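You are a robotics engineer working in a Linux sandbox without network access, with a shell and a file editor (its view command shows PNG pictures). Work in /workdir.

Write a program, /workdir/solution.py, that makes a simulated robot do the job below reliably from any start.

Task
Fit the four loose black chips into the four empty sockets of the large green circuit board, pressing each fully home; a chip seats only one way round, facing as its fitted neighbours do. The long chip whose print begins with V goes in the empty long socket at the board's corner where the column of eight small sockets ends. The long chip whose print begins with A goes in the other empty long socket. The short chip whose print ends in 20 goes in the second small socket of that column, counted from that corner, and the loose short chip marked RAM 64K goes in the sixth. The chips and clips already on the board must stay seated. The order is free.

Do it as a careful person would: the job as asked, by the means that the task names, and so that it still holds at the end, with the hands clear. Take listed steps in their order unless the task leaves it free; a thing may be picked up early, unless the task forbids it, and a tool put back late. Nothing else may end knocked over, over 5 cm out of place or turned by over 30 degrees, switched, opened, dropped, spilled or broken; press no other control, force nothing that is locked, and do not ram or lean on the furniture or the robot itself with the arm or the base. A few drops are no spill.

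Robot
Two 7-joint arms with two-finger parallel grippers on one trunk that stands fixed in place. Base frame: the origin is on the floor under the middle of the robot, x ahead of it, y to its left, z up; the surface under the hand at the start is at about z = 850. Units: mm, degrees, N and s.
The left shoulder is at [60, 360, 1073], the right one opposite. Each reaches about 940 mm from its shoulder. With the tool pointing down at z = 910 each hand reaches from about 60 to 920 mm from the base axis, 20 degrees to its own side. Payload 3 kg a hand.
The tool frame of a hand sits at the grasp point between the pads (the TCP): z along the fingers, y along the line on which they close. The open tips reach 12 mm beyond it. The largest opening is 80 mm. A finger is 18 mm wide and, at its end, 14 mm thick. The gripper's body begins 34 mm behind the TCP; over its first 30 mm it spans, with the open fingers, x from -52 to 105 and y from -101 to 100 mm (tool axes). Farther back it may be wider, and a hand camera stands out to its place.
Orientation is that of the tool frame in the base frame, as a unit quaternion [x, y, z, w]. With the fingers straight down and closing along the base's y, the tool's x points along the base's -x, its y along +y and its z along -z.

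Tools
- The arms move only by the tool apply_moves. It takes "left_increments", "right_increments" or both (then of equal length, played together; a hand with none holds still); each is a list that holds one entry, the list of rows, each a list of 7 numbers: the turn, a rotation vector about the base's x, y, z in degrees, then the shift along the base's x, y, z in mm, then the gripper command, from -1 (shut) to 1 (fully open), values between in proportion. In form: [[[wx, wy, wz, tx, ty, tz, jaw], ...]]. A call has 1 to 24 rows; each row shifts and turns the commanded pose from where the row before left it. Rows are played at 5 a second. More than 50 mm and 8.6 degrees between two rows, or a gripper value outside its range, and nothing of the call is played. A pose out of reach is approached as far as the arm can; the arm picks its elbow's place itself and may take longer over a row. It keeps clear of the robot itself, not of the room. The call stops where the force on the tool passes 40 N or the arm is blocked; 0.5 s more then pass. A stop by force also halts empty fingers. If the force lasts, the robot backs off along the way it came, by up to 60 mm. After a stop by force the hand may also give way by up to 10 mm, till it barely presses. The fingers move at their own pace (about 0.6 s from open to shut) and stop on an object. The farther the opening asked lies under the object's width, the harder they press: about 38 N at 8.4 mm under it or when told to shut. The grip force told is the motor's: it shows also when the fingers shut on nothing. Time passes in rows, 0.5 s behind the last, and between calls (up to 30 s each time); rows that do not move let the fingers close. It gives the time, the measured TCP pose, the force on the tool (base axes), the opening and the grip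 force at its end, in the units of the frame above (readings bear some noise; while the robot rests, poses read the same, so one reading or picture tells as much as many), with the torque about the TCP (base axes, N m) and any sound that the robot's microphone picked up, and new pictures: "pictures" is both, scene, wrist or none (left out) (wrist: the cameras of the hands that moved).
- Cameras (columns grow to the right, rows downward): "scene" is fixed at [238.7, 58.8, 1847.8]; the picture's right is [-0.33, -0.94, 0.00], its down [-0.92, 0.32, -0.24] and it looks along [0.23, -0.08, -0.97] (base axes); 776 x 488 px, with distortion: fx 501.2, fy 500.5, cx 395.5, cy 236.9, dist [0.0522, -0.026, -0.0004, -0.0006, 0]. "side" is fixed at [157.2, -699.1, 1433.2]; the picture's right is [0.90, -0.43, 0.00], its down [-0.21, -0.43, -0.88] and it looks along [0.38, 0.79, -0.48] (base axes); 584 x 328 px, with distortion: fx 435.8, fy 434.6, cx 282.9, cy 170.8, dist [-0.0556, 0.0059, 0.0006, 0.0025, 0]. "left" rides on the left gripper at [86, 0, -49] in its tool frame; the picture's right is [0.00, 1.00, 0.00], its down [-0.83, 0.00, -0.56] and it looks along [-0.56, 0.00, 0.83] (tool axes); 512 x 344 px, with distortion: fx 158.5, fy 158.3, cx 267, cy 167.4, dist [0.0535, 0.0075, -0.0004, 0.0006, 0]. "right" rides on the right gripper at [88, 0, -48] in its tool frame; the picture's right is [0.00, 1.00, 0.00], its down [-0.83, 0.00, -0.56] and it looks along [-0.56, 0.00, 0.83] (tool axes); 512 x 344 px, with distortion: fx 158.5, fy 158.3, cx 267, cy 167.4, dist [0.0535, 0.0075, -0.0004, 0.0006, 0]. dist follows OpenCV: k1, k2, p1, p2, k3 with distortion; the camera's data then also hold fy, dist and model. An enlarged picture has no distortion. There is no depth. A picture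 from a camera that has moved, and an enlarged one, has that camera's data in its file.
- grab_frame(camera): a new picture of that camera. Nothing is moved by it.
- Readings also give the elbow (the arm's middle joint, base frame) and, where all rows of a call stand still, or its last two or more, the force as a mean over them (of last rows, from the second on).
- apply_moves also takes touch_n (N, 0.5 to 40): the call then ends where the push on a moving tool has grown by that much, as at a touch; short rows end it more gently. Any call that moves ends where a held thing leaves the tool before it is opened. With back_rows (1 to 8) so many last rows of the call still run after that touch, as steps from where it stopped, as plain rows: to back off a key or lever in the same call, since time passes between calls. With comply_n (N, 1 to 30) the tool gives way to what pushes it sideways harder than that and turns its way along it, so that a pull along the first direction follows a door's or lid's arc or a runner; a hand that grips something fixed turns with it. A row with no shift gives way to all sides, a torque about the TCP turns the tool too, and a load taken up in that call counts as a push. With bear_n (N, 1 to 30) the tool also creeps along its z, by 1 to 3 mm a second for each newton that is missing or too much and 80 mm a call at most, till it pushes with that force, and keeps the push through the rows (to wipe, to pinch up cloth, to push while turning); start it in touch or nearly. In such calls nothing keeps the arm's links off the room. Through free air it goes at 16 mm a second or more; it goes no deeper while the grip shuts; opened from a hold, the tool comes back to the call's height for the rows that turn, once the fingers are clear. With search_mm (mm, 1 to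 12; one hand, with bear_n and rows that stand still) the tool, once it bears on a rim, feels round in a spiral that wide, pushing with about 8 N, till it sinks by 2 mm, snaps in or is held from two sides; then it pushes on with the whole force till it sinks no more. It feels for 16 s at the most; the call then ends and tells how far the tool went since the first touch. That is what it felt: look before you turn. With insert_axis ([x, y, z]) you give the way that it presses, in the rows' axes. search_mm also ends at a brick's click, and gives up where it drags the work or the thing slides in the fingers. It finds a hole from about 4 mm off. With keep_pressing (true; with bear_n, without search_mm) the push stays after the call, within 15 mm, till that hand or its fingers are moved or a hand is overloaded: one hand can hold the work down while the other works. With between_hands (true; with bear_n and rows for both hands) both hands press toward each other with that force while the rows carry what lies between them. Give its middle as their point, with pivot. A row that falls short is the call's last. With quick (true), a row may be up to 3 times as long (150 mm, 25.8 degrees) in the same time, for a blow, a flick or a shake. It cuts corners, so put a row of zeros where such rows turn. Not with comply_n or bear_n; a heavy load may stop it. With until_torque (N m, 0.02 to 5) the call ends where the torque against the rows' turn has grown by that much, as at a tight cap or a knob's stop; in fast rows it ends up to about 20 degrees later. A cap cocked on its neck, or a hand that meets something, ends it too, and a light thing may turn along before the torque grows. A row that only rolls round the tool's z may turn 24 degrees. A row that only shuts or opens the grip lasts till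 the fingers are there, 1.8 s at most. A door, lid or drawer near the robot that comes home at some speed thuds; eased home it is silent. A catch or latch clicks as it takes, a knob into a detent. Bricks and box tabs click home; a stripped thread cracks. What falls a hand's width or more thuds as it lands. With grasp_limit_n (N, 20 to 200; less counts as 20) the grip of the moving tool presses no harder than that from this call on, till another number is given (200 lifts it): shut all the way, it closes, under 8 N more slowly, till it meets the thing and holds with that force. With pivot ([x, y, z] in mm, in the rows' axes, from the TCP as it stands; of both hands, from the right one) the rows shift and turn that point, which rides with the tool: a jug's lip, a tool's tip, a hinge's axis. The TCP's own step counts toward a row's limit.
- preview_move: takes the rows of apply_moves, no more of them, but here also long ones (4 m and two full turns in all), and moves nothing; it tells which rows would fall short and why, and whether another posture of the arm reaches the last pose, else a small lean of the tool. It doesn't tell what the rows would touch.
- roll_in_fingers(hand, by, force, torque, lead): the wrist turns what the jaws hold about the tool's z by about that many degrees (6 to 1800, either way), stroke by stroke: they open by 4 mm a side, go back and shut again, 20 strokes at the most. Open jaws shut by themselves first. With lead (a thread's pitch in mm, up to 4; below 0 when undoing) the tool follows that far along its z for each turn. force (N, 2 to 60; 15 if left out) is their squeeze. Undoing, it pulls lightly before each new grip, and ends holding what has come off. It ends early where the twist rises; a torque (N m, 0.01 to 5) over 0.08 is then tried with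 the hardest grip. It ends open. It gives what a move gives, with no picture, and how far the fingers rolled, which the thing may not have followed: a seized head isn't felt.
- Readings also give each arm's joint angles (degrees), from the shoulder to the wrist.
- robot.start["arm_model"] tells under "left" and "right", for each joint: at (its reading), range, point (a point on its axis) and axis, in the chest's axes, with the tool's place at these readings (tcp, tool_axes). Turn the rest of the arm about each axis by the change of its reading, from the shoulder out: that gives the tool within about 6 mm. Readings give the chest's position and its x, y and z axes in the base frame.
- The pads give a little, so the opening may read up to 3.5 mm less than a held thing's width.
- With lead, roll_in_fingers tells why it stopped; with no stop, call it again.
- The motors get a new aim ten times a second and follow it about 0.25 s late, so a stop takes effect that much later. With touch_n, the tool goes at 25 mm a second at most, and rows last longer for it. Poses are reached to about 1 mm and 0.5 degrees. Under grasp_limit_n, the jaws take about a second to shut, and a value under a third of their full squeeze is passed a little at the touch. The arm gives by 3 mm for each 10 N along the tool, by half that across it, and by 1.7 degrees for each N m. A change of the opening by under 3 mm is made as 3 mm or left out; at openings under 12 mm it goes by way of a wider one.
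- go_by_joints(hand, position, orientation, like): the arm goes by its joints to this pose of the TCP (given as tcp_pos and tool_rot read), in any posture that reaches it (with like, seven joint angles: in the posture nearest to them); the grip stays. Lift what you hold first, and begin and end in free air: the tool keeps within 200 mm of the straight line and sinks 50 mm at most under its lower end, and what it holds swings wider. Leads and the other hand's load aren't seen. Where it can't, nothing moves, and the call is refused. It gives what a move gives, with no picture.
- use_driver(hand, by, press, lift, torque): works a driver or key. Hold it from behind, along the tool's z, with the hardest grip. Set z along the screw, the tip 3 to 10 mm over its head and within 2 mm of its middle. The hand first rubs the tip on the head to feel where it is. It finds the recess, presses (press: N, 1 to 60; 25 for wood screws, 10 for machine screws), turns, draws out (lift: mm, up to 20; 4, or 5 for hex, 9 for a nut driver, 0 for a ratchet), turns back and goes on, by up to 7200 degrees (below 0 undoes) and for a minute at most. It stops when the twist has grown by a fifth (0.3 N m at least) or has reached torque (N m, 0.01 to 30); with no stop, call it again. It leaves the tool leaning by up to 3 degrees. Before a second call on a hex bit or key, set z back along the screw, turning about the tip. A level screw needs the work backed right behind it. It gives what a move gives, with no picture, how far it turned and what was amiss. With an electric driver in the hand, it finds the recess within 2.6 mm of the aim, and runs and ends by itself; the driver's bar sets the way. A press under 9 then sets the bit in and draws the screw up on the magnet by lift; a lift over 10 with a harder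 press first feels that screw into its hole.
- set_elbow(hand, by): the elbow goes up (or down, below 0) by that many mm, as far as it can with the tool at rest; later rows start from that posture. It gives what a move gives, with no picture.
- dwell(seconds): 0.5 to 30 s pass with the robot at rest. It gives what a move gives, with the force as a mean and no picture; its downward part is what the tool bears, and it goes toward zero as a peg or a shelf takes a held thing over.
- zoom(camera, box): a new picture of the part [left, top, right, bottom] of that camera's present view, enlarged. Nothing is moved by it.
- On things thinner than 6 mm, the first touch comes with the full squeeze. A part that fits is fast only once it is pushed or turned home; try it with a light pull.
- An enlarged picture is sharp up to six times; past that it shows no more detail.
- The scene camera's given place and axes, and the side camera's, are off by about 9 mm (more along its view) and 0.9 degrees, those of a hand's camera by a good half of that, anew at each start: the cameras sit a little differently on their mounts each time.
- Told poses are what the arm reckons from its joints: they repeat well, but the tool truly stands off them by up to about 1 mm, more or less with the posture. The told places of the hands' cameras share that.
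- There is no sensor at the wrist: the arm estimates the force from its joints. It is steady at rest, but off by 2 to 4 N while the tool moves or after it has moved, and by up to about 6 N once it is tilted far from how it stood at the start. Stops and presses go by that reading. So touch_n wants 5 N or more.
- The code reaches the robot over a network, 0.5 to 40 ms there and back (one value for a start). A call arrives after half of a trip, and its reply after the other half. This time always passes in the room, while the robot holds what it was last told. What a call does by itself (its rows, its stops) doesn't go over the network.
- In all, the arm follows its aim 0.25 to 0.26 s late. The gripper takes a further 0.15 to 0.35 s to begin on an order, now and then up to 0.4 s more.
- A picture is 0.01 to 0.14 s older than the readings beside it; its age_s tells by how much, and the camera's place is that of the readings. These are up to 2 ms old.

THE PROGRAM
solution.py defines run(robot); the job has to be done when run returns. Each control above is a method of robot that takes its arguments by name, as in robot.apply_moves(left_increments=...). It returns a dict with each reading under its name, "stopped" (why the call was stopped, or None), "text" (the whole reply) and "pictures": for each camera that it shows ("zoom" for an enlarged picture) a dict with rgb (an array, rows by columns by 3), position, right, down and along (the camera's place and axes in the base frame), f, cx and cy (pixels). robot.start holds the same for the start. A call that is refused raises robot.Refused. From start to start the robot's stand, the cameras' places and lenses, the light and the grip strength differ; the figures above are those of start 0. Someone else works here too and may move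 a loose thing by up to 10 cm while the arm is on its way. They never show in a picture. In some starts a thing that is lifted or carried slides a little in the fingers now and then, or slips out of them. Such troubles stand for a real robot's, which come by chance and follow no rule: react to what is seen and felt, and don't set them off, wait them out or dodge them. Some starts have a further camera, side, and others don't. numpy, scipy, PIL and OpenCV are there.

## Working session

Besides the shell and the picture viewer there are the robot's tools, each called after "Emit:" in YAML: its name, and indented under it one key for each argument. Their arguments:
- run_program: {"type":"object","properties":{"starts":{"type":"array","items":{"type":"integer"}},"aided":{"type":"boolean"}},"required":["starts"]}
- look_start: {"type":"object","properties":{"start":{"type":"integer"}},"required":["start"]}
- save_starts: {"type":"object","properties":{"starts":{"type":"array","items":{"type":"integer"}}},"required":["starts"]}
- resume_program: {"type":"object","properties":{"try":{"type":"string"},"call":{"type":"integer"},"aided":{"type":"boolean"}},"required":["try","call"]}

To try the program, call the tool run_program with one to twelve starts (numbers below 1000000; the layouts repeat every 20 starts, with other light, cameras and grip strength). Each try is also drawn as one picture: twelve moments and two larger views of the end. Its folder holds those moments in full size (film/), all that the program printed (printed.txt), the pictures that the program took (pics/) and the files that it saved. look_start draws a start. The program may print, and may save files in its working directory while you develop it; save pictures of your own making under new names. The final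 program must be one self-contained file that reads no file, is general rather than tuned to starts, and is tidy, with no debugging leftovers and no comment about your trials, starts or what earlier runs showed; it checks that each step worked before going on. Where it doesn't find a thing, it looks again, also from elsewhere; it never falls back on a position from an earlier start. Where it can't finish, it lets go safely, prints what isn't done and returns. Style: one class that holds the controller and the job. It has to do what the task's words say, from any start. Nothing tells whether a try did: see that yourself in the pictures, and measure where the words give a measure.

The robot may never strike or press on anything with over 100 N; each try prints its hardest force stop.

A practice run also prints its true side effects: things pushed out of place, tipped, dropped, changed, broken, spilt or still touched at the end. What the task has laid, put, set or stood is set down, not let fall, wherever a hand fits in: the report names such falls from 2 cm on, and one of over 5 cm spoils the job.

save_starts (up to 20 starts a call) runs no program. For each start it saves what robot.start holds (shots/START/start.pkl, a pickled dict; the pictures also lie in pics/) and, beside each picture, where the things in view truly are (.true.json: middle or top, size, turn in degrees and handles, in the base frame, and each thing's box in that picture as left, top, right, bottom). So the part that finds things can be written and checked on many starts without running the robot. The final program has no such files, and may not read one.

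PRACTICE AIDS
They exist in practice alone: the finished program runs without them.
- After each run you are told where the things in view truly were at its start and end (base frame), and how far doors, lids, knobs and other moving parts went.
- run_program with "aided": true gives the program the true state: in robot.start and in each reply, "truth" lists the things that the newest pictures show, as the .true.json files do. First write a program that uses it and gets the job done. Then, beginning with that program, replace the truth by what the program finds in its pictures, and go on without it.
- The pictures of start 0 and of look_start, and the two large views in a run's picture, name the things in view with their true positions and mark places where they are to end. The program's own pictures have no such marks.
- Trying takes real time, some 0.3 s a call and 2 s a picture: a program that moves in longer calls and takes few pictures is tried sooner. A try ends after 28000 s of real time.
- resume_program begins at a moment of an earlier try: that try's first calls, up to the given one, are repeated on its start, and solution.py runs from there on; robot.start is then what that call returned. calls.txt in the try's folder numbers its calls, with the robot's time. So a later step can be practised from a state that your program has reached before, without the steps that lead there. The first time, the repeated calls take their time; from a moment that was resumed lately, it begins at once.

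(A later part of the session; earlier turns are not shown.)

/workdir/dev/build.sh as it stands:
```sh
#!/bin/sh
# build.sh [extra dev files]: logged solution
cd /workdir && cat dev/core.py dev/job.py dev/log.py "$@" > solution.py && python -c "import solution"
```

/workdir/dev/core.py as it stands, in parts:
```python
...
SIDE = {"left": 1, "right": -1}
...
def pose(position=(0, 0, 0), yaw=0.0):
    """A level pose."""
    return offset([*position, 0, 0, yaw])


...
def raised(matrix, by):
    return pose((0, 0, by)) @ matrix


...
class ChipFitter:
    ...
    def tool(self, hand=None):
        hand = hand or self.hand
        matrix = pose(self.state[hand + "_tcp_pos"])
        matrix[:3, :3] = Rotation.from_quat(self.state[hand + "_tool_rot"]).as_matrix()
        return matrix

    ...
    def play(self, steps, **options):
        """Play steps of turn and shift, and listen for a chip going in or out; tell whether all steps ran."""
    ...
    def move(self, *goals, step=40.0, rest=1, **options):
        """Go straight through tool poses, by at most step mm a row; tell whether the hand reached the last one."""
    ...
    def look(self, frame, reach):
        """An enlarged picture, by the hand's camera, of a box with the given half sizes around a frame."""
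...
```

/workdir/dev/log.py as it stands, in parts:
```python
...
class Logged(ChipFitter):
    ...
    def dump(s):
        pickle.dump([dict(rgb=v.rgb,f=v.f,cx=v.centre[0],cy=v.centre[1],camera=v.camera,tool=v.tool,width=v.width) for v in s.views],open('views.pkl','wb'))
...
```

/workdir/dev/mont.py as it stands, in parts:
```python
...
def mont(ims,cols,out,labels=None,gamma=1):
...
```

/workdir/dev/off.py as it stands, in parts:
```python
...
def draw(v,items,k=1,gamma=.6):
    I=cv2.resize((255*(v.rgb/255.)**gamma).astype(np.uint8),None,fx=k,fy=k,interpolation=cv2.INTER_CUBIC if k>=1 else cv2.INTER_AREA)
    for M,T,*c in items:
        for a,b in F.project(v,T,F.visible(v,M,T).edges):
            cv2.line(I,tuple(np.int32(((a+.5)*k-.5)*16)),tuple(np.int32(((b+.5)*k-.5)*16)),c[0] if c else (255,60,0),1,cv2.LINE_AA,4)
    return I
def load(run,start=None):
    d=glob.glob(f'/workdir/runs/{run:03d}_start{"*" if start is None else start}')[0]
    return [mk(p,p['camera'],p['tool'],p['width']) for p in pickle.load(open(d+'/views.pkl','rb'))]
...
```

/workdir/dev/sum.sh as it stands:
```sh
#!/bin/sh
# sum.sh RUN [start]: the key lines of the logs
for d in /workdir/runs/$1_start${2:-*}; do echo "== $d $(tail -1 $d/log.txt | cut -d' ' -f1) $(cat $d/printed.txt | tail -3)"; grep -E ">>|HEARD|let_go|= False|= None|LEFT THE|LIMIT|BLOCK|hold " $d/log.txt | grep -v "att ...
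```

```bash
cd /workdir && dev/sum.sh 011 5; ls runs/011_start5; ls runs/011_start5/film | head -20
```

```text
== /workdir/runs/011_start5 249|473|v57 
13|v5 >> attempt V
52|v12 in_socket V = False
59|v14 hold True [-0.3 0.1 -7.6 -0.0 0.7 -179.6] q0.82
62|v15 hold True [-0.1 0.1 -7.7 -0.1 0.8 -179.6] q0.79
67|v16 let_go [0.2 -0.9 6.7 -0.1 -0.2 -0.1]
76|v17 play l 12 6 [622.9 8.0 878.1 0.1 7.4 -90.0] w 0.0 T HEARD snap
82|v18 >> attempt 20
91|v21 in_socket 20 = False
97|v23 hold True [-0.8 0.0 -7.4 -0.5 0.1 90.3] q0.97
100|v24 hold True [-0.7 0.0 -7.4 -0.3 0.1 90.2] q0.96
105|v25 let_go [0.2 -0.4 8.6 -0.4 -0.1 0.4]
113|v26 play l 12 6 [660.8 35.8 877.6 -0.2 6.9 -0.2] w 0.0 T HEARD snap
120|v27 >> attempt 64K
127|v30 in_socket 64K = False
133|v32 hold True [-0.8 0.0 -7.7 -0.3 -0.2 89.9] q0.99
138|v33 hold True [-0.8 0.0 -7.7 -0.2 -0.1 89.7] q0.97
142|v34 let_go [0.4 -0.1 8.3 -0.0 0.0 -0.1]
147|v35 in_socket 64K = False
147|v35 >> attempt 64K
149|v36 in_socket 64K = False
155|v37 play l 4 [718.1 36.6 884.8 0.0 0.3 0.0] w 18.8 HEARD pop
160|v37 let_go [55.4 2.4 -1.5 -1.6 -0.2 0.0]
163|v37 lay_down 64K = None
163|v37 >> attempt 64K
168|v40 locate S[705.6 36.9 861.7 6.1 -0.8 90.2],6 = None
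172|v42 in_socket 64K = False
178|v44 hold True [-0.1 0.0 -7.9 -0.6 -0.3 89.9] q0.97
180|v45 hold True [-0.1 0.0 -7.8 -0.4 -0.3 90.0] q0.96
184|v46 let_go [0.2 0.1 7.2 0.1 -0.0 0.2]
193|v47 play l 13 6 [712.2 37.5 877.5 0.1 6.9 -0.2] w 0.0 T HEARD snap
201|v48 >> attempt A
214|v51 in_socket A = False
220|v53 hold True [0.6 -0.0 -9.3 -0.1 -0.6 -0.4] q0.79
224|v54 hold True [0.7 -0.0 -9.3 -0.0 -0.6 -0.4] q0.87
229|v55 let_go [-0.0 -0.1 4.4 -0.0 0.4 -0.0]
242|v56 play r 21 28 [655.7 -199.7 878.1 -0.3 6.6 90.1] w 0.0 T HEARD snap
calls.txt
film
film.png
log.txt
pics
printed.txt
solution.py
views.pkl
00_0s.png
01_18s.png
02_42s.png
03_62s.png
04_82s.png
05_94s.png
06_113s.png
07_127s.png
08_157s.png
09_186s.png
10_209s.png
11_249s.png
```

```bash
cd /workdir && dev/sum.sh 011 9 | head -70
```

```text
== /workdir/runs/011_start9 332|597|v78 Not done: the chip marked "20" is not seated in its socket.
13|v5 >> attempt V
49|v12 in_socket V = False
56|v14 hold True [0.7 -0.0 -8.5 0.2 0.6 179.9] q0.76
58|v15 hold True [0.6 -0.0 -8.5 0.3 0.5 179.9] q0.77
64|v16 let_go [0.2 -0.2 4.9 0.1 -0.1 -0.2]
76|v17 play l 21 28 [622.9 58.4 877.4 0.3 6.6 -90.6] w 0.0 T HEARD snap
79|v18 >> attempt 20
88|v21 in_socket 20 = False
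94|v23 hold True [-0.6 0.0 -7.6 -0.6 -0.4 90.1] q0.95
98|v24 hold True [-0.6 0.0 -7.6 -0.5 -0.4 90.1] q0.96
102|v25 let_go [0.2 -0.8 8.7 -0.2 -0.1 0.2]
106|v26 in_socket 20 = False
106|v26 >> attempt 20
108|v27 in_socket 20 = False
111|v28 locate S[662.4 86.9 863.2 -0.4 0.4 89.4] = None
111|v28 pick S[662.4 86.9 863.2 -0.4 0.4 89.4] = False
111|v28 >> attempt 20
113|v29 in_socket 20 = False
116|v30 locate S[662.6 86.8 863.2 -0.8 0.4 89.5] = None
116|v30 pick S[662.6 86.8 863.2 -0.8 0.4 89.5] = False
116|v30 >> attempt 20
119|v31 in_socket 20 = False
122|v32 locate S[662.5 86.9 863.4 -0.2 0.5 89.5] = None
122|v32 pick S[662.5 86.9 863.4 -0.2 0.5 89.5] = False
122|v32 >> attempt 64K
130|v35 in_socket 64K = False
136|v37 hold True [-0.6 0.0 -7.1 -0.5 0.2 90.1] q1.00
140|v38 hold True [-0.5 0.0 -7.1 -0.1 0.3 90.2] q0.92
145|v39 let_go [-0.3 0.4 8.7 0.1 -0.1 0.1]
153|v40 play l 12 6 [712.2 86.8 876.8 -0.2 7.0 -0.7] w 0.0 T HEARD snap
160|v41 >> attempt A
173|v44 in_socket A = False
180|v46 hold True [-0.4 -0.0 -8.4 -0.2 -0.9 0.1] q0.82
180|v46 set_on_socket A = False
188|v46 let_go [-93.9 -205.5 -3.4 -0.1 -1.1 25.4]
191|v46 lay_down A = None
191|v46 >> attempt A
202|v49 in_socket A = False
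208|v51 hold True [-0.2 -0.0 -7.6 0.0 0.8 -179.7] q0.77
208|v51 set_on_socket A = False
218|v51 let_go [95.1 205.0 -3.4 -0.1 0.4 25.6]
221|v51 lay_down A = None
221|v51 >> attempt A
232|v54 in_socket A = False
238|v56 hold True [-0.2 -0.0 -7.1 0.1 -0.7 0.1] q0.76
241|v57 hold True [0.1 0.0 -7.3 0.4 -0.7 0.1] q0.82
246|v58 let_go [0.1 -0.3 6.6 -0.0 -0.3 -0.1]
258|v59 play r 21 28 [656.5 -149.9 877.9 -0.1 6.7 89.7] w 0.0 T HEARD snap
261|v60 >> attempt 20
270|v61 in_socket 20 = False
275|v62 locate S[663.8 86.7 863.7 -0.9 0.6 89.7] = None
275|v62 pick S[663.8 86.7 863.7 -0.9 0.6 89.7] = False
275|v62 >> attempt 20
277|v63 in_socket 20 = False
281|v64 locate S[662.5 84.1 867.3 6.5 14.6 -88.3] = None
281|v64 pick S[662.5 84.1 867.3 6.5 14.6 -88.3] = False
281|v64 >> attempt 20
296|v67 in_socket 20 = False
299|v68 locate S[663.3 87.3 863.2 -0.4 1.0 89.3] = None
299|v68 pick S[663.3 87.3 863.2 -0.4 1.0 89.3] = False
299|v68 >> attempt 20
301|v69 in_socket 20 = False
304|v70 locate S[662.6 87.2 866.7 -6.5 10.7 87.8] = None
304|v70 pick S[662.6 87.2 866.7 -6.5 10.7 87.8] = False
304|v70 >> attempt 20
306|v71 in_socket 20 = False
310|v72 locate S[663.4 87.0 863.6 -0.2 0.9 89.2] = None
310|v72 pick S[663.4 87.0 863.6 -0.2 0.9 89.2] = False
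310|v72 >> attempt 20
```

```bash
cd /workdir && awk -F'|' '$1>=120 && $1<=172' runs/011_start5/log.txt | sed -E 's/ +/ /g; s/\|[0-9]+\|/|/' | cut -c1-170
```

```text
120|v26 play l 7 [736.1 32.2 928.5 0.5 0.3 0.5] F [-1.4, 0.1, 1.2] w 0.0 
120|v27 fit S[667.6 36.1 864.1 -0.1 -1.1 90.6] = [668.0 36.1 864.4 0.1 -0.8 90.4],0.92
120|v27 fit S[667.6 36.1 864.1 -0.1 -1.1 90.6] = [668.0 36.1 864.4 0.1 -0.8 90.4],0.92
120|v27 fit S[667.6 36.1 864.1 -0.1 -1.1 90.6] = [672.0 36.2 865.2 6.2 1.0 89.6],0.47
120|v27 locate S[667.6 36.1 864.1 -0.1 -1.1 90.6],6 = view
120|v27 notch_sign = 0.76434445
120|v27 in_socket 20 = True
120|v27 attempt 20 = None
120|v27 >> attempt 64K
122|v27 play l 6 [749.7 35.9 909.7 -0.3 -0.1 -0.5] F [-0.8, -0.3, 0.6] w 0.0 
122|v28 fit S[719.3 35.7 862.0 0.0 0.0 89.0] = [720.0 36.1 860.6 -0.2 0.1 89.9],1.00
122|v28 fit S[719.3 35.7 862.0 0.0 0.0 89.0] = [720.0 36.1 860.6 -0.2 0.1 89.9],1.00
122|v28 locate S[719.3 35.7 862.0 0.0 0.0 89.0],6 = view
124|v28 play l 6 [774.4 31.9 928.7 -0.0 0.2 -0.5] F [-1.5, -0.5, 0.9] w 0.0 
124|v29 fit S[706.0 36.8 864.6 0.0 0.0 89.9] = [706.4 35.7 864.7 0.2 0.1 89.9],0.94
124|v29 fit S[706.0 36.8 864.6 0.0 0.0 89.9] = [706.4 35.7 864.7 0.2 0.1 89.9],0.94
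124|v29 locate S[706.0 36.8 864.6 0.0 0.0 89.9],6 = view
124|v29 notch_sign = 0.8409867
124|v29 measure_socket S[719.3 35.7 862.0 0.0 0.0 89.0] = True
127|v29 play l 12 [469.3 55.7 921.0 -0.1 -0.1 0.0] F [-1.8, 0.2, -0.3] w 0.0 
127|v30 fit S[400.8 59.8 856.8 0.1 -0.7 90.0] = [400.7 59.9 856.7 0.0 -0.3 89.9],0.97
127|v30 fit S[400.8 59.8 856.8 0.1 -0.7 90.0] = [400.7 59.9 856.7 0.0 -0.3 89.9],0.97
127|v30 locate S[400.8 59.8 856.8 0.1 -0.7 90.0],6 = view
127|v30 notch_sign = 0.76073384
127|v30 likeness 2x,20,True = 0.27
127|v30 likeness 2x,64K,True = 0.82
127|v30 find_chip 64K = True
127|v30 in_socket 64K = False
129|v30 play l 4 [400.7 60.4 878.4 0.3 -0.1 0.1] F [-0.4, -0.2, 1.6] w 33.1 
130|v30 play l 6 6 [401.2 59.4 865.1 -0.2 -0.1 0.1] F [-0.2, -1.0, 2.2] w 33.1 
130|v31 fit S[400.7 59.9 856.7 0.0 -0.3 89.9] = [400.5 60.0 857.3 -0.6 -0.3 90.6],0.77
130|v31 locate S[400.7 59.9 856.7 0.0 -0.3 89.9] = view
132|v31 play l 2 [401.2 59.4 865.1 -0.2 -0.1 0.1] F [-0.3, -1.0, 2.2] w 18.4 
133|v31 play l 5 [401.0 59.5 884.5 -0.2 -0.1 0.1] F [-1.1, -1.1, -0.6] w 18.4 
133|v31 pick S[400.7 59.9 856.7 0.0 -0.3 89.9] = True
133|v32 hold True [-0.8 0.0 -7.7 -0.3 -0.2 89.9] q0.99
138|v32 play l 22 [721.4 90.7 884.2 -0.1 0.2 -0.0] F [-1.1, 0.2, 1.3] w 18.4 
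138|v33 hold True [-0.8 0.0 -7.7 -0.2 -0.1 89.7] q0.97
138|v34 fit S[720.0 36.1 860.6 0.0 0.0 89.9] = [720.1 36.2 861.0 -0.4 0.0 90.0],1.00
138|v34 locate S[720.0 36.1 860.6 0.0 0.0 89.9] = view
140|v34 play l 6 [720.9 35.8 884.3 -0.1 0.2 -0.0] F [-1.0, 1.1, 1.3] w 18.4 
141|v34 play l 3 [721.0 35.7 879.7 -0.1 0.2 -0.0] F [-0.2, 0.4, 1.1] w 18.4 
142|v34 play l 4 6 [721.0 36.5 876.6 -0.1 0.2 -0.0] F [-0.1, 0.2, 2.6] w 18.4 
142|v34 let_go [0.4 -0.1 8.3 -0.0 0.0 -0.1]
144|v34 play l 2 [721.0 36.6 876.2 -0.2 0.7 -0.0] F [-0.1, -0.5, 1.3] w 23.6 
145|v34 play l 3 [721.0 36.5 896.2 -0.2 0.7 -0.0] F [-0.5, 0.9, 0.3] w 23.6 
145|v34 set_on_socket 64K = True
147|v34 play l 7 [788.5 32.0 928.8 0.2 0.0 0.0] F [-1.9, 0.2, 1.2] w 23.6 
147|v35 fit S[720.0 36.1 864.6 0.0 0.0 89.9] = [719.9 36.3 862.2 -14.3 5.4 88.8],0.47
147|v35 fit S[720.0 36.1 864.6 0.0 0.0 89.9] = [717.4 36.5 864.3 0.1 -0.1 89.9],0.89
147|v35 fit S[720.0 36.1 864.6 0.0 0.0 89.9] = [725.4 35.9 864.9 2.1 9.6 87.7],0.68
147|v35 locate S[720.0 36.1 864.6 0.0 0.0 89.9],6 = view
147|v35 notch_sign = 0.83934045
147|v35 in_socket 64K = False
147|v35 attempt 64K = None
147|v35 >> attempt 64K
149|v35 play l 5 [786.2 31.6 928.7 0.0 -0.2 0.0] F [0.0, 1.2, 1.2] w 23.6 
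149|v36 fit S[717.4 36.5 864.3 0.1 -0.1 89.9] = [717.4 36.6 864.4 0.1 -0.3 89.9],0.89
149|v36 fit S[717.4 36.5 864.3 0.1 -0.1 89.9] = [717.4 36.6 864.4 0.1 -0.3 89.9],0.89
149|v36 locate S[717.4 36.5 864.3 0.1 -0.1 89.9],6 = view
149|v36 notch_sign = 0.90923953
149|v36 likeness 2x,20,True = 0.26
149|v36 likeness 2x,64K,True = 0.76
149|v36 find_chip 64K = True
149|v36 in_socket 64K = False
150|v36 play l 4 [716.7 36.8 885.9 0.0 -0.2 0.0] F [-0.3, 0.3, 1.8] w 26.4 
152|v36 play l 6 6 [718.0 36.9 873.4 -0.5 0.2 -0.0] F [-1.2, 0.6, 4.3] w 26.4 
152|v37 fit S[717.4 36.6 864.4 0.1 -0.3 89.9] = [717.5 36.5 864.0 -1.1 0.3 89.4],0.75
152|v37 locate S[717.4 36.6 864.4 0.1 -0.3 89.9] = view
153|v37 play l 2 [718.0 36.0 873.7 -0.5 0.2 -0.0] F [-0.7, -0.5, 4.6] w 18.8 
155|v37 play l 4 [718.1 36.6 884.8 0.0 0.3 0.0] F [-1.2, -0.6, 0.7] w 18.8 HEARD pop
155|v37 pick S[717.4 36.6 864.4 0.1 -0.3 89.9] = True
157|v37 play l 7 [717.7 91.4 886.2 0.1 -0.2 0.5] F [-1.0, 0.3, 0.8] w 18.8 
160|v37 play l 19 6 [718.2 91.5 868.4 -0.0 -0.2 0.5] F [-1.2, 0.9, 1.9] w 18.8 F CHANGED BY AS MUCH AS WAS AS 
160|v37 let_go [55.4 2.4 -1.5 -1.6 -0.2 0.0]
162|v37 play l 2 [718.1 91.5 868.5 -0.0 -0.2 0.5] F [-1.5, 0.6, 1.5] w 23.9 
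163|v37 play l 3 [718.0 91.4 888.1 0.1 -0.2 0.5] F [-1.2, -1.0, -0.9] w 23.9 
163|v37 lay_down 64K = None
163|v37 attempt 64K = None
163|v37 >> attempt 64K
165|v37 play l 8 [750.0 35.6 908.7 -0.1 -0.0 -0.1] F [-1.6, -0.3, 1.6] w 23.9 
165|v38 fit S[720.0 36.1 860.6 0.0 0.0 89.9] = [719.4 37.0 860.4 -0.3 0.0 90.0],1.00
165|v38 fit S[720.0 36.1 860.6 0.0 0.0 89.9] = [719.4 37.0 860.4 -0.3 0.0 90.0],1.00
165|v38 locate S[720.0 36.1 860.6 0.0 0.0 89.9],6 = view
167|v38 play l 6 [774.3 32.0 928.5 -0.1 0.1 -0.1] F [-0.3, 1.3, 0.5] w 23.9 
167|v39 fit S[706.4 35.7 864.4 0.0 0.0 90.0] = [705.6 36.9 861.7 6.1 -0.8 90.2],0.64
167|v39 fit S[706.4 35.7 864.4 0.0 0.0 90.0] = [705.6 36.9 861.7 6.1 -0.8 90.1],0.64
167|v39 locate S[706.4 35.7 864.4 0.0 0.0 90.0],6 = view
167|v39 notch_sign = 0.1451633
168|v39 play l 5 [749.7 31.8 925.7 -0.1 0.1 -0.1] F [-0.2, 0.5, 0.7] w 23.9 
168|v40 fit S[705.6 36.9 861.7 6.1 -0.8 90.2] = [705.8 34.2 861.5 5.0 0.6 90.0],0.54
168|v40 fit S[705.6 36.9 861.7 6.1 -0.8 90.2] = [705.4 39.2 862.0 -16.2 -1.8 90.6],0.56
168|v40 locate S[705.6 36.9 861.7 6.1 -0.8 90.2],6 = None
170|v40 play l 6 [790.6 32.3 959.7 0.2 -0.1 0.3] F [-1.8, 0.2, 0.5] w 23.9 
170|v41 fit S[733.1 36.4 864.4 0.0 0.0 90.0] = [732.7 36.6 863.8 -0.8 0.4 89.9],0.99
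170|v41 fit S[733.1 36.4 864.4 0.0 0.0 90.0] = [732.7 36.6 863.8 -0.8 0.4 89.9],0.99
170|v41 locate S[733.1 36.4 864.4 0.0 0.0 90.0],6 = view
170|v41 notch_sign = 0.7505994
170|v41 measure_socket S[720.0 36.1 860.6 0.0 0.0 89.9] = True
172|v41 play l 6 [786.8 88.1 923.2 -0.1 -0.0 -0.2] F [-1.9, -0.9, 0.6] w 23.9 
172|v42 fit S[717.8 91.5 859.0 -1.6 -0.2 89.9] = [717.7 91.5 859.0 0.6 0.7 90.1],0.97
172|v42 fit S[717.8 91.5 859.0 -1.6 -0.2 89.9] = [717.7 91.5 859.0 0.6 0.7 90.1],0.97
172|v42 locate S[717.8 91.5 859.0 -1.6 -0.2 89.9],6 = view
172|v42 notch_sign = 0.8763087
172|v42 likeness 2x,20,True = 0.28
172|v42 likeness 2x,64K,True = 0.85
172|v42 find_chip 64K = True
172|v42 in_socket 64K = False
```

```bash
cd /workdir && awk -F'|' '$1>=79 && $1<=112' runs/011_start9/log.txt | sed -E 's/ +/ /g; s/\|[0-9]+\|/|/' | cut -c1-170
```

```text
79|v17 play l 7 [617.9 -16.2 934.9 -0.2 0.1 -91.3] F [-1.0, -1.2, 1.1] w 0.0 
79|v18 fit L[622.5 51.7 864.0 0.2 0.2 89.0] = [622.2 50.2 864.3 0.8 0.6 89.0],0.96
79|v18 fit L[622.5 51.7 864.0 0.2 0.2 89.0] = [622.2 50.2 864.3 0.8 0.6 89.0],0.96
79|v18 locate L[622.5 51.7 864.0 0.2 0.2 89.0],6 = view
79|v18 notch_sign = 1.292489
79|v18 in_socket V = True
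79|v18 attempt V = None
79|v18 >> attempt 20
83|v18 play l 17 [698.8 87.1 909.4 0.0 0.0 1.9] F [-0.2, -1.3, 0.6] w 0.0 
83|v19 fit S[669.2 85.5 862.0 0.0 0.0 91.9] = [672.1 86.2 860.1 -0.2 -0.1 89.7],0.34
83|v19 fit S[669.2 85.5 862.0 0.0 0.0 91.9] = [667.2 86.3 859.5 -0.2 0.0 89.6],1.00
83|v19 fit S[669.2 85.5 862.0 0.0 0.0 91.9] = [674.0 86.2 859.9 0.4 0.2 89.4],0.47
83|v19 locate S[669.2 85.5 862.0 0.0 0.0 91.9],6 = view
86|v19 play l 7 [750.4 82.9 934.3 0.1 0.0 -0.5] F [-0.6, -0.8, -1.2] w 0.0 
86|v20 fit S[682.0 86.7 863.5 0.0 0.0 89.6] = [680.3 86.4 864.5 -5.2 -0.6 89.6],0.60
86|v20 fit S[682.0 86.7 863.5 0.0 0.0 89.6] = [679.7 86.4 863.8 0.1 0.3 89.4],0.90
86|v20 locate S[682.0 86.7 863.5 0.0 0.0 89.6],6 = view
86|v20 notch_sign = 0.7168126
86|v20 measure_socket S[669.2 85.5 862.0 0.0 0.0 91.9] = True
88|v20 play l 10 [538.7 146.6 926.3 0.1 0.0 -0.5] F [-0.6, -0.1, 0.0] w 0.0 
88|v21 fit S[470.3 150.6 856.0 -0.3 1.0 89.4] = [470.1 150.5 855.8 -0.8 0.8 89.4],0.97
88|v21 fit S[470.3 150.6 856.0 -0.3 1.0 89.4] = [470.1 150.5 855.8 -0.8 0.8 89.4],0.97
88|v21 locate S[470.3 150.6 856.0 -0.3 1.0 89.4],6 = view
88|v21 notch_sign = 0.6739917
88|v21 likeness 2x,20,True = 0.93
88|v21 likeness 2x,64K,True = 0.30
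88|v21 find_chip 20 = True
88|v21 in_socket 20 = False
90|v21 play l 4 [469.7 150.6 877.6 0.0 -0.1 -0.9] F [-0.7, 0.0, -0.9] w 33.0 
91|v21 play l 6 6 [470.6 150.2 864.2 0.0 -0.1 -0.5] F [-0.6, -0.3, 1.7] w 33.0 
91|v22 fit S[470.1 150.5 855.8 -0.8 0.8 89.4] = [470.0 150.2 856.6 -0.7 -0.2 90.0],0.80
91|v22 locate S[470.1 150.5 855.8 -0.8 0.8 89.4] = view
93|v22 play l 2 [470.6 150.4 864.2 -0.5 0.1 -0.3] F [-0.3, -0.2, 1.5] w 18.5 
94|v22 play l 5 [470.6 150.3 883.7 -0.5 0.1 -0.3] F [0.2, -0.3, -1.2] w 18.5 
94|v22 pick S[470.1 150.5 855.8 -0.8 0.8 89.4] = True
94|v23 hold True [-0.6 0.0 -7.6 -0.6 -0.4 90.1] q0.95
98|v23 play l 14 [667.5 141.5 884.6 -0.3 0.5 -0.3] F [-1.7, -0.9, -0.2] w 18.5 
98|v24 hold True [-0.6 0.0 -7.6 -0.5 -0.4 90.1] q0.96
98|v25 fit S[667.2 86.3 859.5 0.0 0.0 89.6] = [666.9 85.9 860.0 -0.2 -0.1 89.7],1.00
98|v25 locate S[667.2 86.3 859.5 0.0 0.0 89.6] = view
100|v25 play l 6 [667.9 87.0 884.4 -0.3 0.5 -0.8] F [-0.1, -0.2, 0.2] w 18.5 
101|v25 play l 3 [667.6 85.6 878.8 -0.3 0.5 -0.8] F [-0.7, -0.7, 0.9] w 18.5 
102|v25 play l 4 6 [668.6 86.5 875.9 -0.3 0.3 -0.3] F [0.2, -0.6, 3.0] w 18.5 
102|v25 let_go [0.2 -0.8 8.7 -0.2 -0.1 0.2]
103|v25 play l 2 [668.7 86.6 874.7 -0.1 0.8 -0.3] F [-0.3, -1.0, 1.7] w 23.5 
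104|v25 play l 3 [668.7 86.3 895.2 -0.1 0.8 -0.3] F [-0.2, -1.4, -2.1] w 23.5 
104|v25 set_on_socket 20 = True
106|v25 play l 7 [735.5 83.0 933.7 -0.3 -0.0 -0.3] F [0.2, -0.7, 0.2] w 23.5 
106|v26 fit S[667.2 86.3 863.5 0.0 0.0 89.6] = [666.3 84.7 864.1 9.3 8.1 88.0],0.44
106|v26 fit S[667.2 86.3 863.5 0.0 0.0 89.6] = [662.5 87.2 863.3 -0.4 1.3 89.3],0.90
106|v26 fit S[667.2 86.3 863.5 0.0 0.0 89.6] = [669.7 86.9 863.8 0.7 -7.2 90.1],0.49
106|v26 locate S[667.2 86.3 863.5 0.0 0.0 89.6],6 = view
106|v26 notch_sign = 0.8009136
106|v26 in_socket 20 = False
106|v26 attempt 20 = None
106|v26 >> attempt 20
108|v26 play l 5 [730.2 82.6 933.6 0.1 -0.1 -0.8] F [0.4, -0.8, 0.9] w 23.5 
108|v27 fit S[662.5 87.2 863.3 -0.4 1.3 89.3] = [662.4 86.9 863.2 -0.4 0.4 89.4],0.90
108|v27 fit S[662.5 87.2 863.3 -0.4 1.3 89.3] = [662.4 86.9 863.2 -0.4 0.3 89.4],0.90
108|v27 locate S[662.5 87.2 863.3 -0.4 1.3 89.3],6 = view
108|v27 notch_sign = 0.73068213
108|v27 likeness 2x,20,True = 0.93
108|v27 likeness 2x,64K,True = 0.29
108|v27 find_chip 20 = True
108|v27 in_socket 20 = False
109|v27 play l 4 [662.5 88.0 885.2 0.1 -0.1 -0.8] F [-0.3, -0.9, 0.7] w 26.5 
111|v27 play l 6 6 [662.6 86.2 871.9 -0.2 0.1 -0.5] F [-2.0, -0.9, 2.3] w 26.5 
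111|v28 fit S[662.4 86.9 863.2 -0.4 0.4 89.4] = [662.8 90.2 863.4 -1.4 2.9 84.3],0.43
111|v28 locate S[662.4 86.9 863.2 -0.4 0.4 89.4] = None
111|v28 pick S[662.4 86.9 863.2 -0.4 0.4 89.4] = False
111|v28 attempt 20 = None
111|v28 >> attempt 20
```

```bash
cd /workdir && cat dev/mont.py && cat > /tmp/a.py <<'E'
exec(open('/workdir/dev/off.py').read())
a=load(11,5); b=load(11,9)
ims=[draw(v,[]) for v in (a[34],a[35],a[37],b[25],b[26],b[28])]
mont(ims,3)
E
python /tmp/a.py
```

```text
import pickle,sys,numpy as np,cv2
def mont(ims,cols,out,labels=None,gamma=1):
    H=max(i.shape[0] for i in ims);W=max(i.shape[1] for i in ims)
    rows=(len(ims)+cols-1)//cols
    M=np.zeros((rows*H,cols*W,3),np.uint8)
    for k,i in enumerate(ims):
        if i.ndim==2: i=np.dstack([i]*3)
        i=(255*(np.clip(i,0,255)/255.)**gamma).astype(np.uint8).copy()
        if labels: cv2.putText(i,str(labels[k]),(3,12),0,.45,(255,255,0),1)
        M[k//cols*H:k//cols*H+i.shape[0],k%cols*W:k%cols*W+i.shape[1]]=i
    cv2.imwrite(out,M[...,::-1])
if __name__=='__main__':
    d=pickle.load(open(sys.argv[1]+'/saved.pkl','rb'))
    ns=sys.argv[4:]
    mont([d[n]['rgb'] for n in ns],int(sys.argv[3]),sys.argv[2],ns)Traceback (most recent call last):
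  File "/tmp/a.py", line 4, in <module>
    mont(ims,3)
    ~~~~^^^^^^^
TypeError: mont() missing 1 required positional argument: 'out'
```

```bash
cd /workdir && sed -i "s#def mont(ims,cols,out,#def mont(ims,cols,out='/workdir/view/a.png',#" dev/mont.py && python /tmp/a.py
```

```text
(no output)
```

View /workdir/view/a.png

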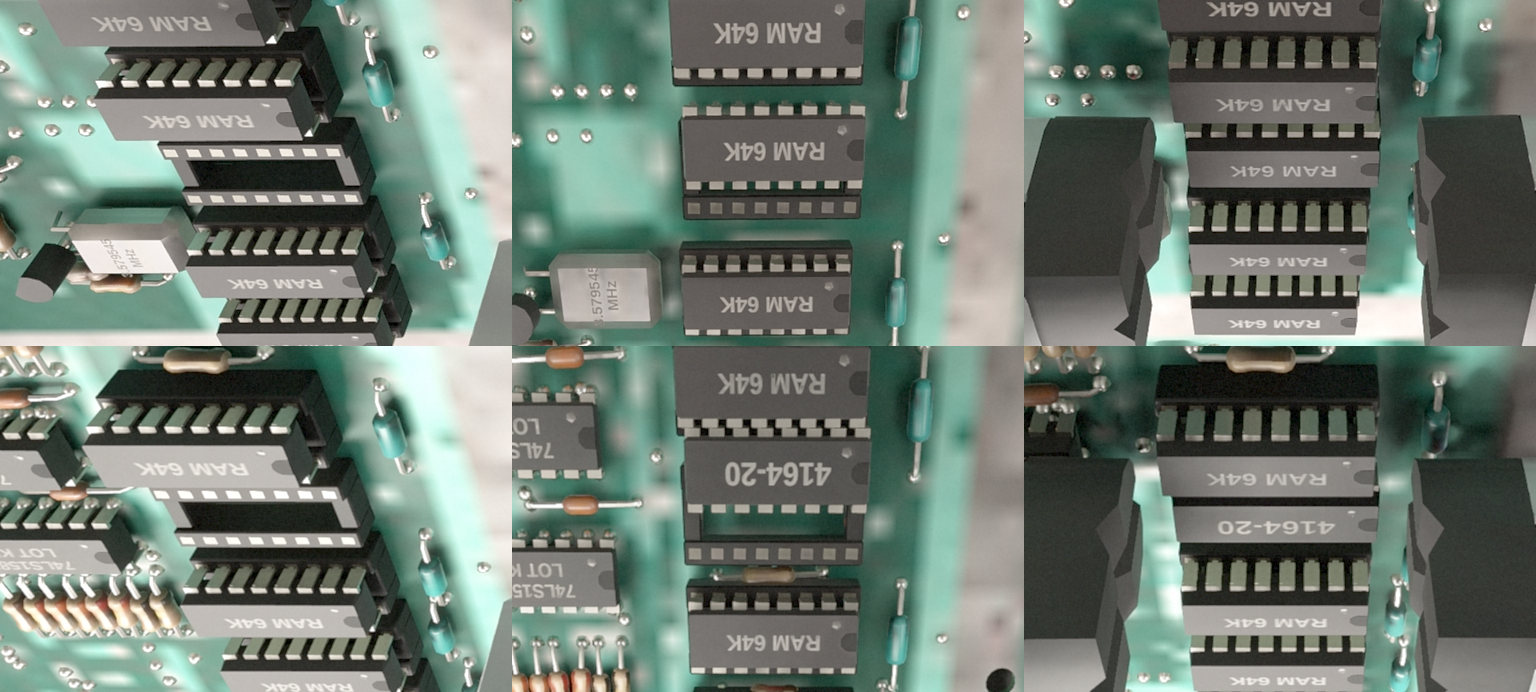

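```bash
cd /workdir && awk '{print substr($0,1,200)}' runs/011_start5/calls.txt | grep -nE "\b(13[6-9]|14[0-6])\.[0-9]" | head -14; echo; awk '{print substr($0,1,200)}' runs/011_start9/calls.txt | grep -nE "\b(9[8-9]|10[0-5])\.[0-9]" | head -12; head -3 runs/011_start5/calls.txt | cut -c1-200
```

```text
107:107 138.2 s apply_moves
108:108 138.2 s zoom
109:109 138.2 s zoom
110:110 140.0 s apply_moves
111:111 141.2 s apply_moves
112:112 142.5 s apply_moves
113:113 143.8 s apply_moves
114:114 144.9 s apply_moves

82:82 99.5 s apply_moves
83:83 100.6 s apply_moves
84:84 101.9 s apply_moves
85:85 103.2 s apply_moves
86:86 104.3 s apply_moves
1 3.1 s apply_moves
2 3.2 s zoom
3 3.3 s zoom
```

```bash
cd /workdir && dev/sum.sh 011 3 | head -48
```

```text
== /workdir/runs/011_start3 1591|2778|v201 Not done: the chip marked "A" is not seated in its socket.
13|v5 >> attempt V
48|v12 in_socket V = False
54|v14 hold True [0.7 0.0 -8.6 0.0 0.2 179.7] q0.79
57|v15 hold True [0.8 -0.0 -8.6 -0.0 0.2 179.7] q0.82
62|v16 let_go [-0.3 0.3 4.9 0.0 -0.1 -0.0]
71|v17 play l 13 6 [621.5 59.3 877.7 -0.1 7.2 -90.2] w 0.0 T HEARD snap
78|v18 >> attempt 20
86|v21 in_socket 20 = False
93|v23 hold True [0.0 0.0 -7.3 -0.6 0.0 90.2] q0.99
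96|v24 hold True [0.0 0.1 -7.3 -0.2 0.0 90.2] q0.92
100|v25 let_go [-0.2 0.1 8.8 -0.2 0.1 0.0]
109|v26 play l 12 6 [660.8 87.3 877.6 -0.0 7.1 -0.3] w 0.0 T HEARD snap
116|v27 >> attempt 64K
123|v30 in_socket 64K = False
129|v32 hold True [0.4 0.0 -7.5 -0.9 0.0 90.1] q1.00
134|v33 hold True [0.4 0.1 -7.5 -0.7 -0.1 90.2] q0.96
138|v34 let_go [-0.3 -0.4 8.0 0.1 -0.2 -0.0]
147|v35 play l 13 6 [713.0 86.3 877.5 0.2 7.3 -0.2] w 0.0 T HEARD snap
154|v36 >> attempt A
164|v38 locate L[620.4 -141.5 865.0 0.0 0.0 89.9],6 = None
168|v40 in_socket A = False
175|v42 hold True [0.5 -0.0 -9.5 0.5 0.1 -0.0] q0.78
178|v43 hold True [0.6 -0.0 -9.6 0.5 0.0 0.0] q0.81
180|v44 play r 8 [655.7 -144.5 886.4 -0.6 0.2 90.0] w 0.0 THE HELD THING LEFT THE TOOL; 
180|v44 set_on_socket A = False
180|v44 >> attempt A
182|v45 locate L[655.7 -144.5 857.2 0.0 0.0 90.0],6 = None
184|v46 locate L[655.7 -144.5 857.2 0.0 0.0 90.0],6 = None
251|v52 find_chip A = False
251|v52 >> attempt A
385|v64 locate L[553.0 436.2 862.0 0.0 0.0 88.0],6 = None
389|v66 locate L[590.1 436.2 862.0 0.0 0.0 94.0],6 = None
390|v67 find_chip A = False
390|v67 >> attempt A
515|v79 locate L[590.1 436.2 862.0 0.0 0.0 94.0],6 = None
518|v81 locate L[553.0 436.2 862.0 0.0 0.0 88.0],6 = None
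520|v82 find_chip A = False
520|v82 >> attempt A
648|v94 locate L[553.0 436.2 862.0 0.0 0.0 88.0],6 = None
651|v96 locate L[590.1 436.2 862.0 0.0 0.0 94.0],6 = None
653|v97 find_chip A = False
653|v97 >> attempt A
780|v110 locate L[553.0 436.2 862.0 0.0 0.0 88.0],6 = None
782|v111 find_chip A = False
782|v111 >> attempt A
912|v123 locate L[553.7 436.8 862.0 0.0 0.0 88.0],6 = None
916|v125 locate L[591.3 438.6 856.0 0.0 0.0 92.0],6 = None
```

```bash
cd /workdir && cat > /tmp/a.py <<'E'
exec(open('/workdir/dev/off.py').read())
a=load(11,3)
ims=[draw(v,[]) for v in (a[44],a[45],a[46],a[53],a[54])]
v=a[47]; print(v.rgb.shape)
ims.append(draw(v,[],.5)[:344+100,:512][100:])
mont(ims,3)
pickle.dump([vars(v) for v in a[44:56]],open('/tmp/s3.pkl','wb'))
E
python /tmp/a.py; awk -F'|' '$1>=175 && $1<=200' runs/011_start3/log.txt | sed -E 's/ +/ /g; s/\|[0-9]+\|/|/' | cut -c1-170; ls runs/011_start3
```

```text
(1320, 900, 3)
175|v41 play r 5 [450.8 -50.0 885.9 0.1 -0.2 90.0] F [0.4, -1.7, -0.5] w 14.1 
175|v41 pick L[450.2 -50.4 858.7 -0.3 0.8 89.9] = True
175|v42 hold True [0.5 -0.0 -9.5 0.5 0.1 -0.0] q0.78
178|v42 play r 12 [563.1 -143.5 886.6 -0.6 0.2 90.0] F [-0.7, -1.6, 0.9] w 14.1 
178|v43 hold True [0.6 -0.0 -9.6 0.5 0.0 0.0] q0.81
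178|v44 fit L[655.7 -143.9 861.0 0.0 0.0 89.9] = [655.6 -143.9 860.8 -0.0 0.3 89.8],0.93
178|v44 locate L[655.7 -143.9 861.0 0.0 0.0 89.9] = view
180|v44 play r 8 [655.7 -144.5 886.4 -0.6 0.2 90.0] F [0.4, -1.0, -1.4] w 0.0 THE HELD THING LEFT THE TOOL; 
180|v44 set_on_socket A = False
180|v44 attempt A = None
180|v44 >> attempt A
182|v44 play r 7 [655.7 -86.9 920.7 -0.2 0.2 90.0] F [0.7, -2.0, 1.0] w 0.0 
182|v45 fit L[655.7 -144.5 857.2 0.0 0.0 90.0] = [655.6 -143.8 863.3 13.4 -3.2 89.8],0.59
182|v45 locate L[655.7 -144.5 857.2 0.0 0.0 90.0],6 = None
184|v45 play r 5 [655.2 -111.7 920.2 0.1 -0.1 90.0] F [-0.1, -0.7, 0.2] w 0.0 
184|v46 fit L[655.7 -144.5 857.2 0.0 0.0 90.0] = [656.0 -143.2 859.2 -10.3 -2.3 89.8],0.56
184|v46 locate L[655.7 -144.5 857.2 0.0 0.0 90.0],6 = None
188|v46 play r 18 [686.7 -144.1 1085.6 0.1 15.1 0.0] F [-0.3, -1.1, 0.9] w 0.0 
199|v47 play r 10 [485.3 -144.4 1086.1 0.1 14.9 0.0] F [0.2, -1.2, 0.4] w 0.0 
calls.txt
film
film.png
log.txt
pics
printed.txt
solution.py
views.pkl
```

View /workdir/view/a.png

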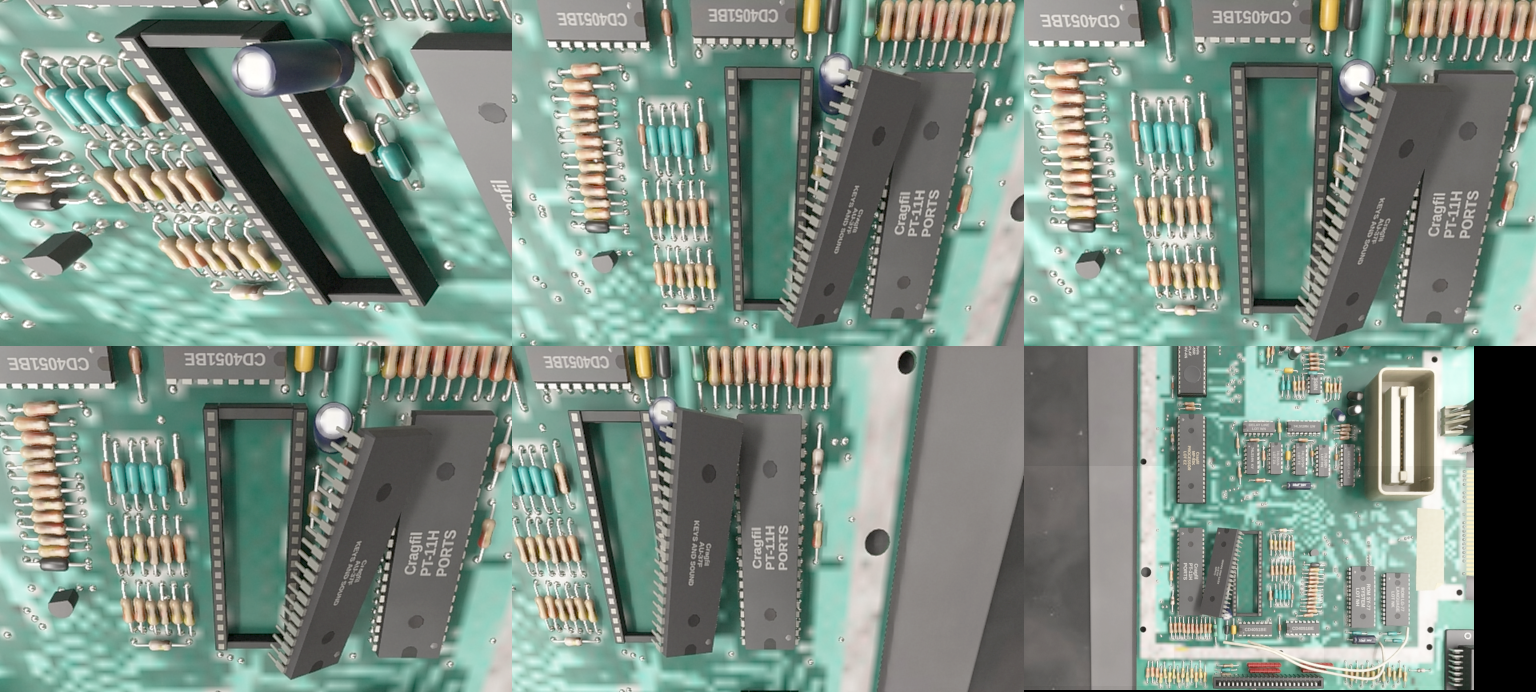

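View /workdir/runs/011_start3/film.png

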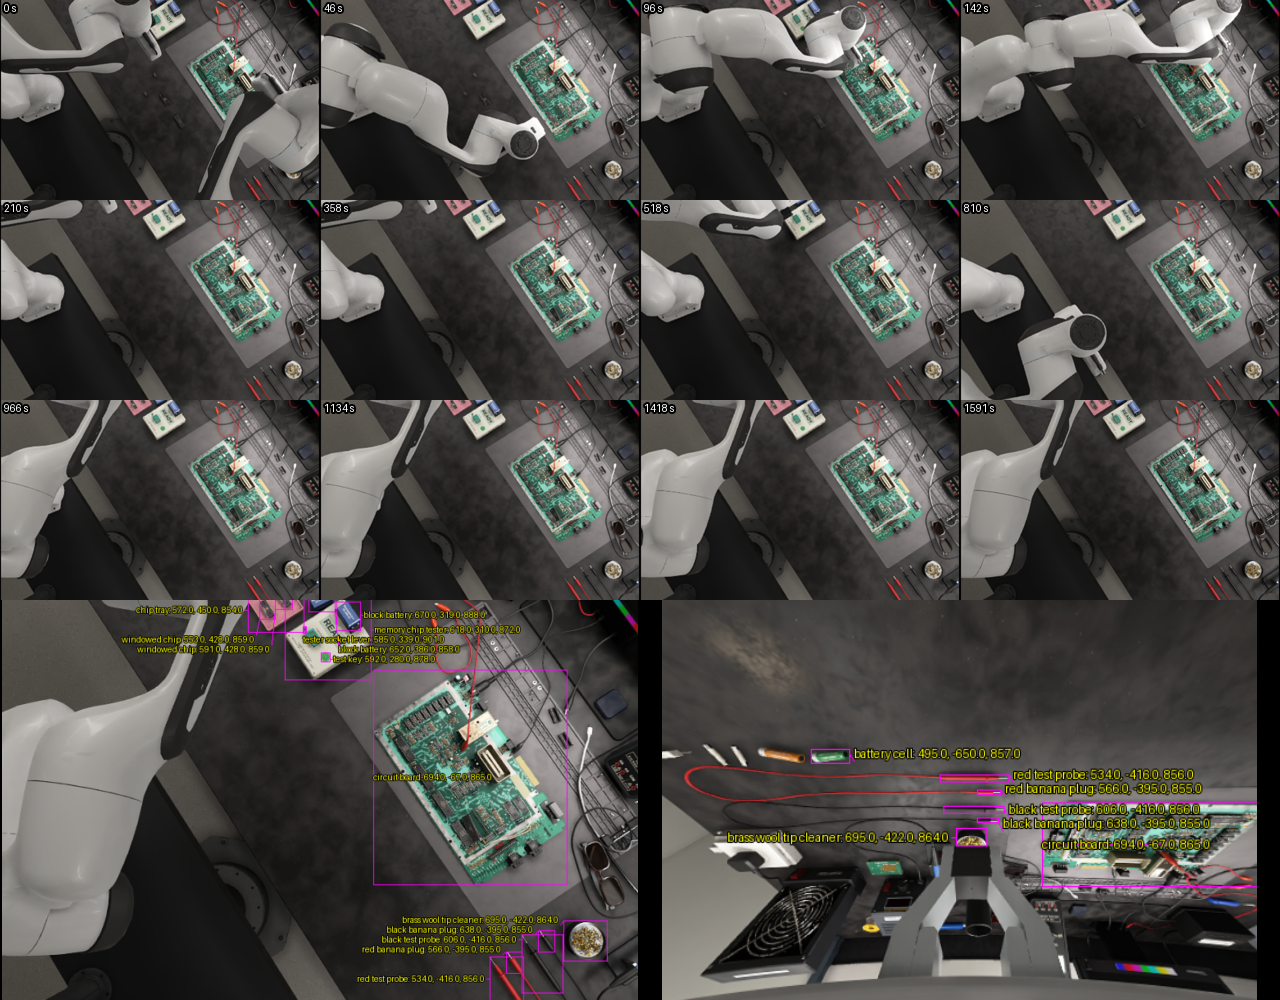

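```bash
cd /workdir
cat > dev/mk_mount.py <<'E'
import sys; exec(open('/workdir/dev/off.py').read())
v=load(int(sys.argv[1]),int(sys.argv[2]))[int(sys.argv[3])]
print('MOUNT=np.array(%s)'%np.round(inv(v.tool)@v.camera,6).tolist())
E
python dev/mk_mount.py 11 5 34 > /tmp/m.py
cat > dev/x4.py <<'E'
class Dev(Logged):
    def __init__(s,robot):
        p={c:robot.grab_frame(camera=c)['pictures'][c] for c in SIDE}
        robot.start['pictures']=p
        super().__init__(robot)
    def run(s):
        s.mount['left']=MOUNT; s.opening=0
        S=pose((720,36.1,864),90)
        s.look(S,(12,8,4))
        s.opening=23.5
        s.play([[0]*6]*2); s.look(S,(12,8,4))
        s.move(raised(s.tool(),4),step=8,rest=0); s.look(S,(12,8,4))
        s.move(raised(s.tool(),16),step=8,rest=0); s.look(S,(12,8,4))
E
dev/build.sh /tmp/m.py dev/x4.py
```

```text
(no output)
```

Emit:
resume_program:
  try: "011_start5"
  call: 112

```text
start 5: the program ran to its end; ended at 146 s after 9 calls; force stops 0; side effects: none; picture: runs/012_start5/film.png
truly, at the start (base frame, mm): circuit board middle [693.0, -116.0, 865.0], turned -90.0 degrees; red banana plug middle [566.0, -445.0, 855.0], turned 63.0 degrees; processor chip middle [622.0, -126.0, 861.0], turned -90.0 degrees; red test probe middle [534.0, -466.0, 856.0], turned -90.0 degrees; block battery middle [670.0, 269.0, 888.0], turned -90.0 degrees; test key middle [592.0, 230.0, 878.0], slid to -0.0 (shut 0.0, open 2.0); sound chip middle [450.0, -100.0, 854.0], turned -90.0 degrees; black banana plug middle [638.0, -445.0, 855.0], turned 82.0 degrees; black test probe middle [606.0, -466.0, 856.0], turned -90.0 degrees; memory chip tester middle [618.0, 260.0, 872.0], turned -90.0 degrees; eraser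 timer dial middle [724.0, 338.0, 884.0], turned to 0.0 degrees (shut 0.0, open 270.0); eraser start key middle [732.0, 384.0, 909.0], slid to -0.0 (shut 0.0, open 2.0); display chip middle [622.0, -63.0, 861.0], turned -90.0 degrees; block battery middle [652.0, 336.0, 858.0], turned -6.0 degrees; brass wool tip cleaner middle [695.0, -472.0, 864.0], turned -90.0 degrees; windowed chip middle [591.0, 378.0, 859.0], turned -87.0 degrees
truly, at the end (base frame, mm): circuit board middle [694.0, -117.0, 865.0], turned -90.0 degrees; U11 memory chip middle [717.0, 36.0, 861.0], turned -93.0 degrees; U10 memory chip middle [733.0, 35.0, 861.0], turned -90.0 degrees; U12 memory chip middle [706.0, 36.0, 861.0], turned -90.0 degrees; U9 memory chip middle [746.0, 34.0, 861.0], turned -90.0 degrees; U13 memory chip middle [693.0, 36.0, 861.0], turned -90.0 degrees; U14 memory chip middle [680.0, 36.0, 861.0], turned -90.0 degrees; spare memory chip middle [667.0, 36.0, 861.0], turned -90.0 degrees; U16 memory chip middle [654.0, 36.0, 861.0], turned -90.0 degrees; board power switch middle [802.0, 49.0, 867.0], turned to -0.0 degrees (shut 0.0, open 22.0); colour trimmer middle [634.0, 44.0, 860.0], turned to 40.0 degrees (shut 0.0, open 240.0); red crocodile clip middle [712.0, -58.0, 886.0], turned -90.0 degrees; round power plug middle [820.0, 19.0, 866.0], turned -90.0 degrees; video chip middle [622.0, 0.0, 861.0], turned -89.0 degrees; red jumper lead middle [812.0, 112.0, 856.0]; display chip middle [622.0, -63.0, 861.0], turned -90.0 degrees
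truly, parts that move: test key slides from 0 (shut) to 2 (open) mm: -0 at the start, -0 to -0 on the way, -0 at the end; eraser timer dial turns from 0 (shut) to 270 (open) degrees: 0 at the start, 0 to 0 on the way, 0 at the end; eraser start key slides from 0 (shut) to 2 (open) mm: -0 at the start, -0 to -0 on the way, -0 at the end; colour trimmer turns from 0 (shut) to 240 (open) degrees: 40 at the start, 40 to 40 on the way, 40 at the end; board power switch turns from 0 (shut) to 22 (open) degrees: -0 at the start, -0 to -0 on the way, -0 at the end
```

```bash
cd /workdir && cat runs/012*/log.txt; cat > /tmp/a.py <<'E'
exec(open('/workdir/dev/off.py').read())
a=load(12,5)
mont([draw(v,[],1.4) for v in a],2)
E
python /tmp/a.py
```

```text
144|4|v0 play l 2 [721.0 36.6 876.3 -0.2 0.7 -0.0] F [-0.1, 0.1, 1.2] w 23.6  
145|7|v1 play l 1 [721.1 36.6 880.5 -0.2 0.7 -0.0] F [-0.3, 0.8, 0.6] w 23.6  
146|9|v2 play l 3 [720.7 36.7 895.6 -0.2 0.7 -0.0] F [-0.1, 1.8, 0.1] w 23.6  
```

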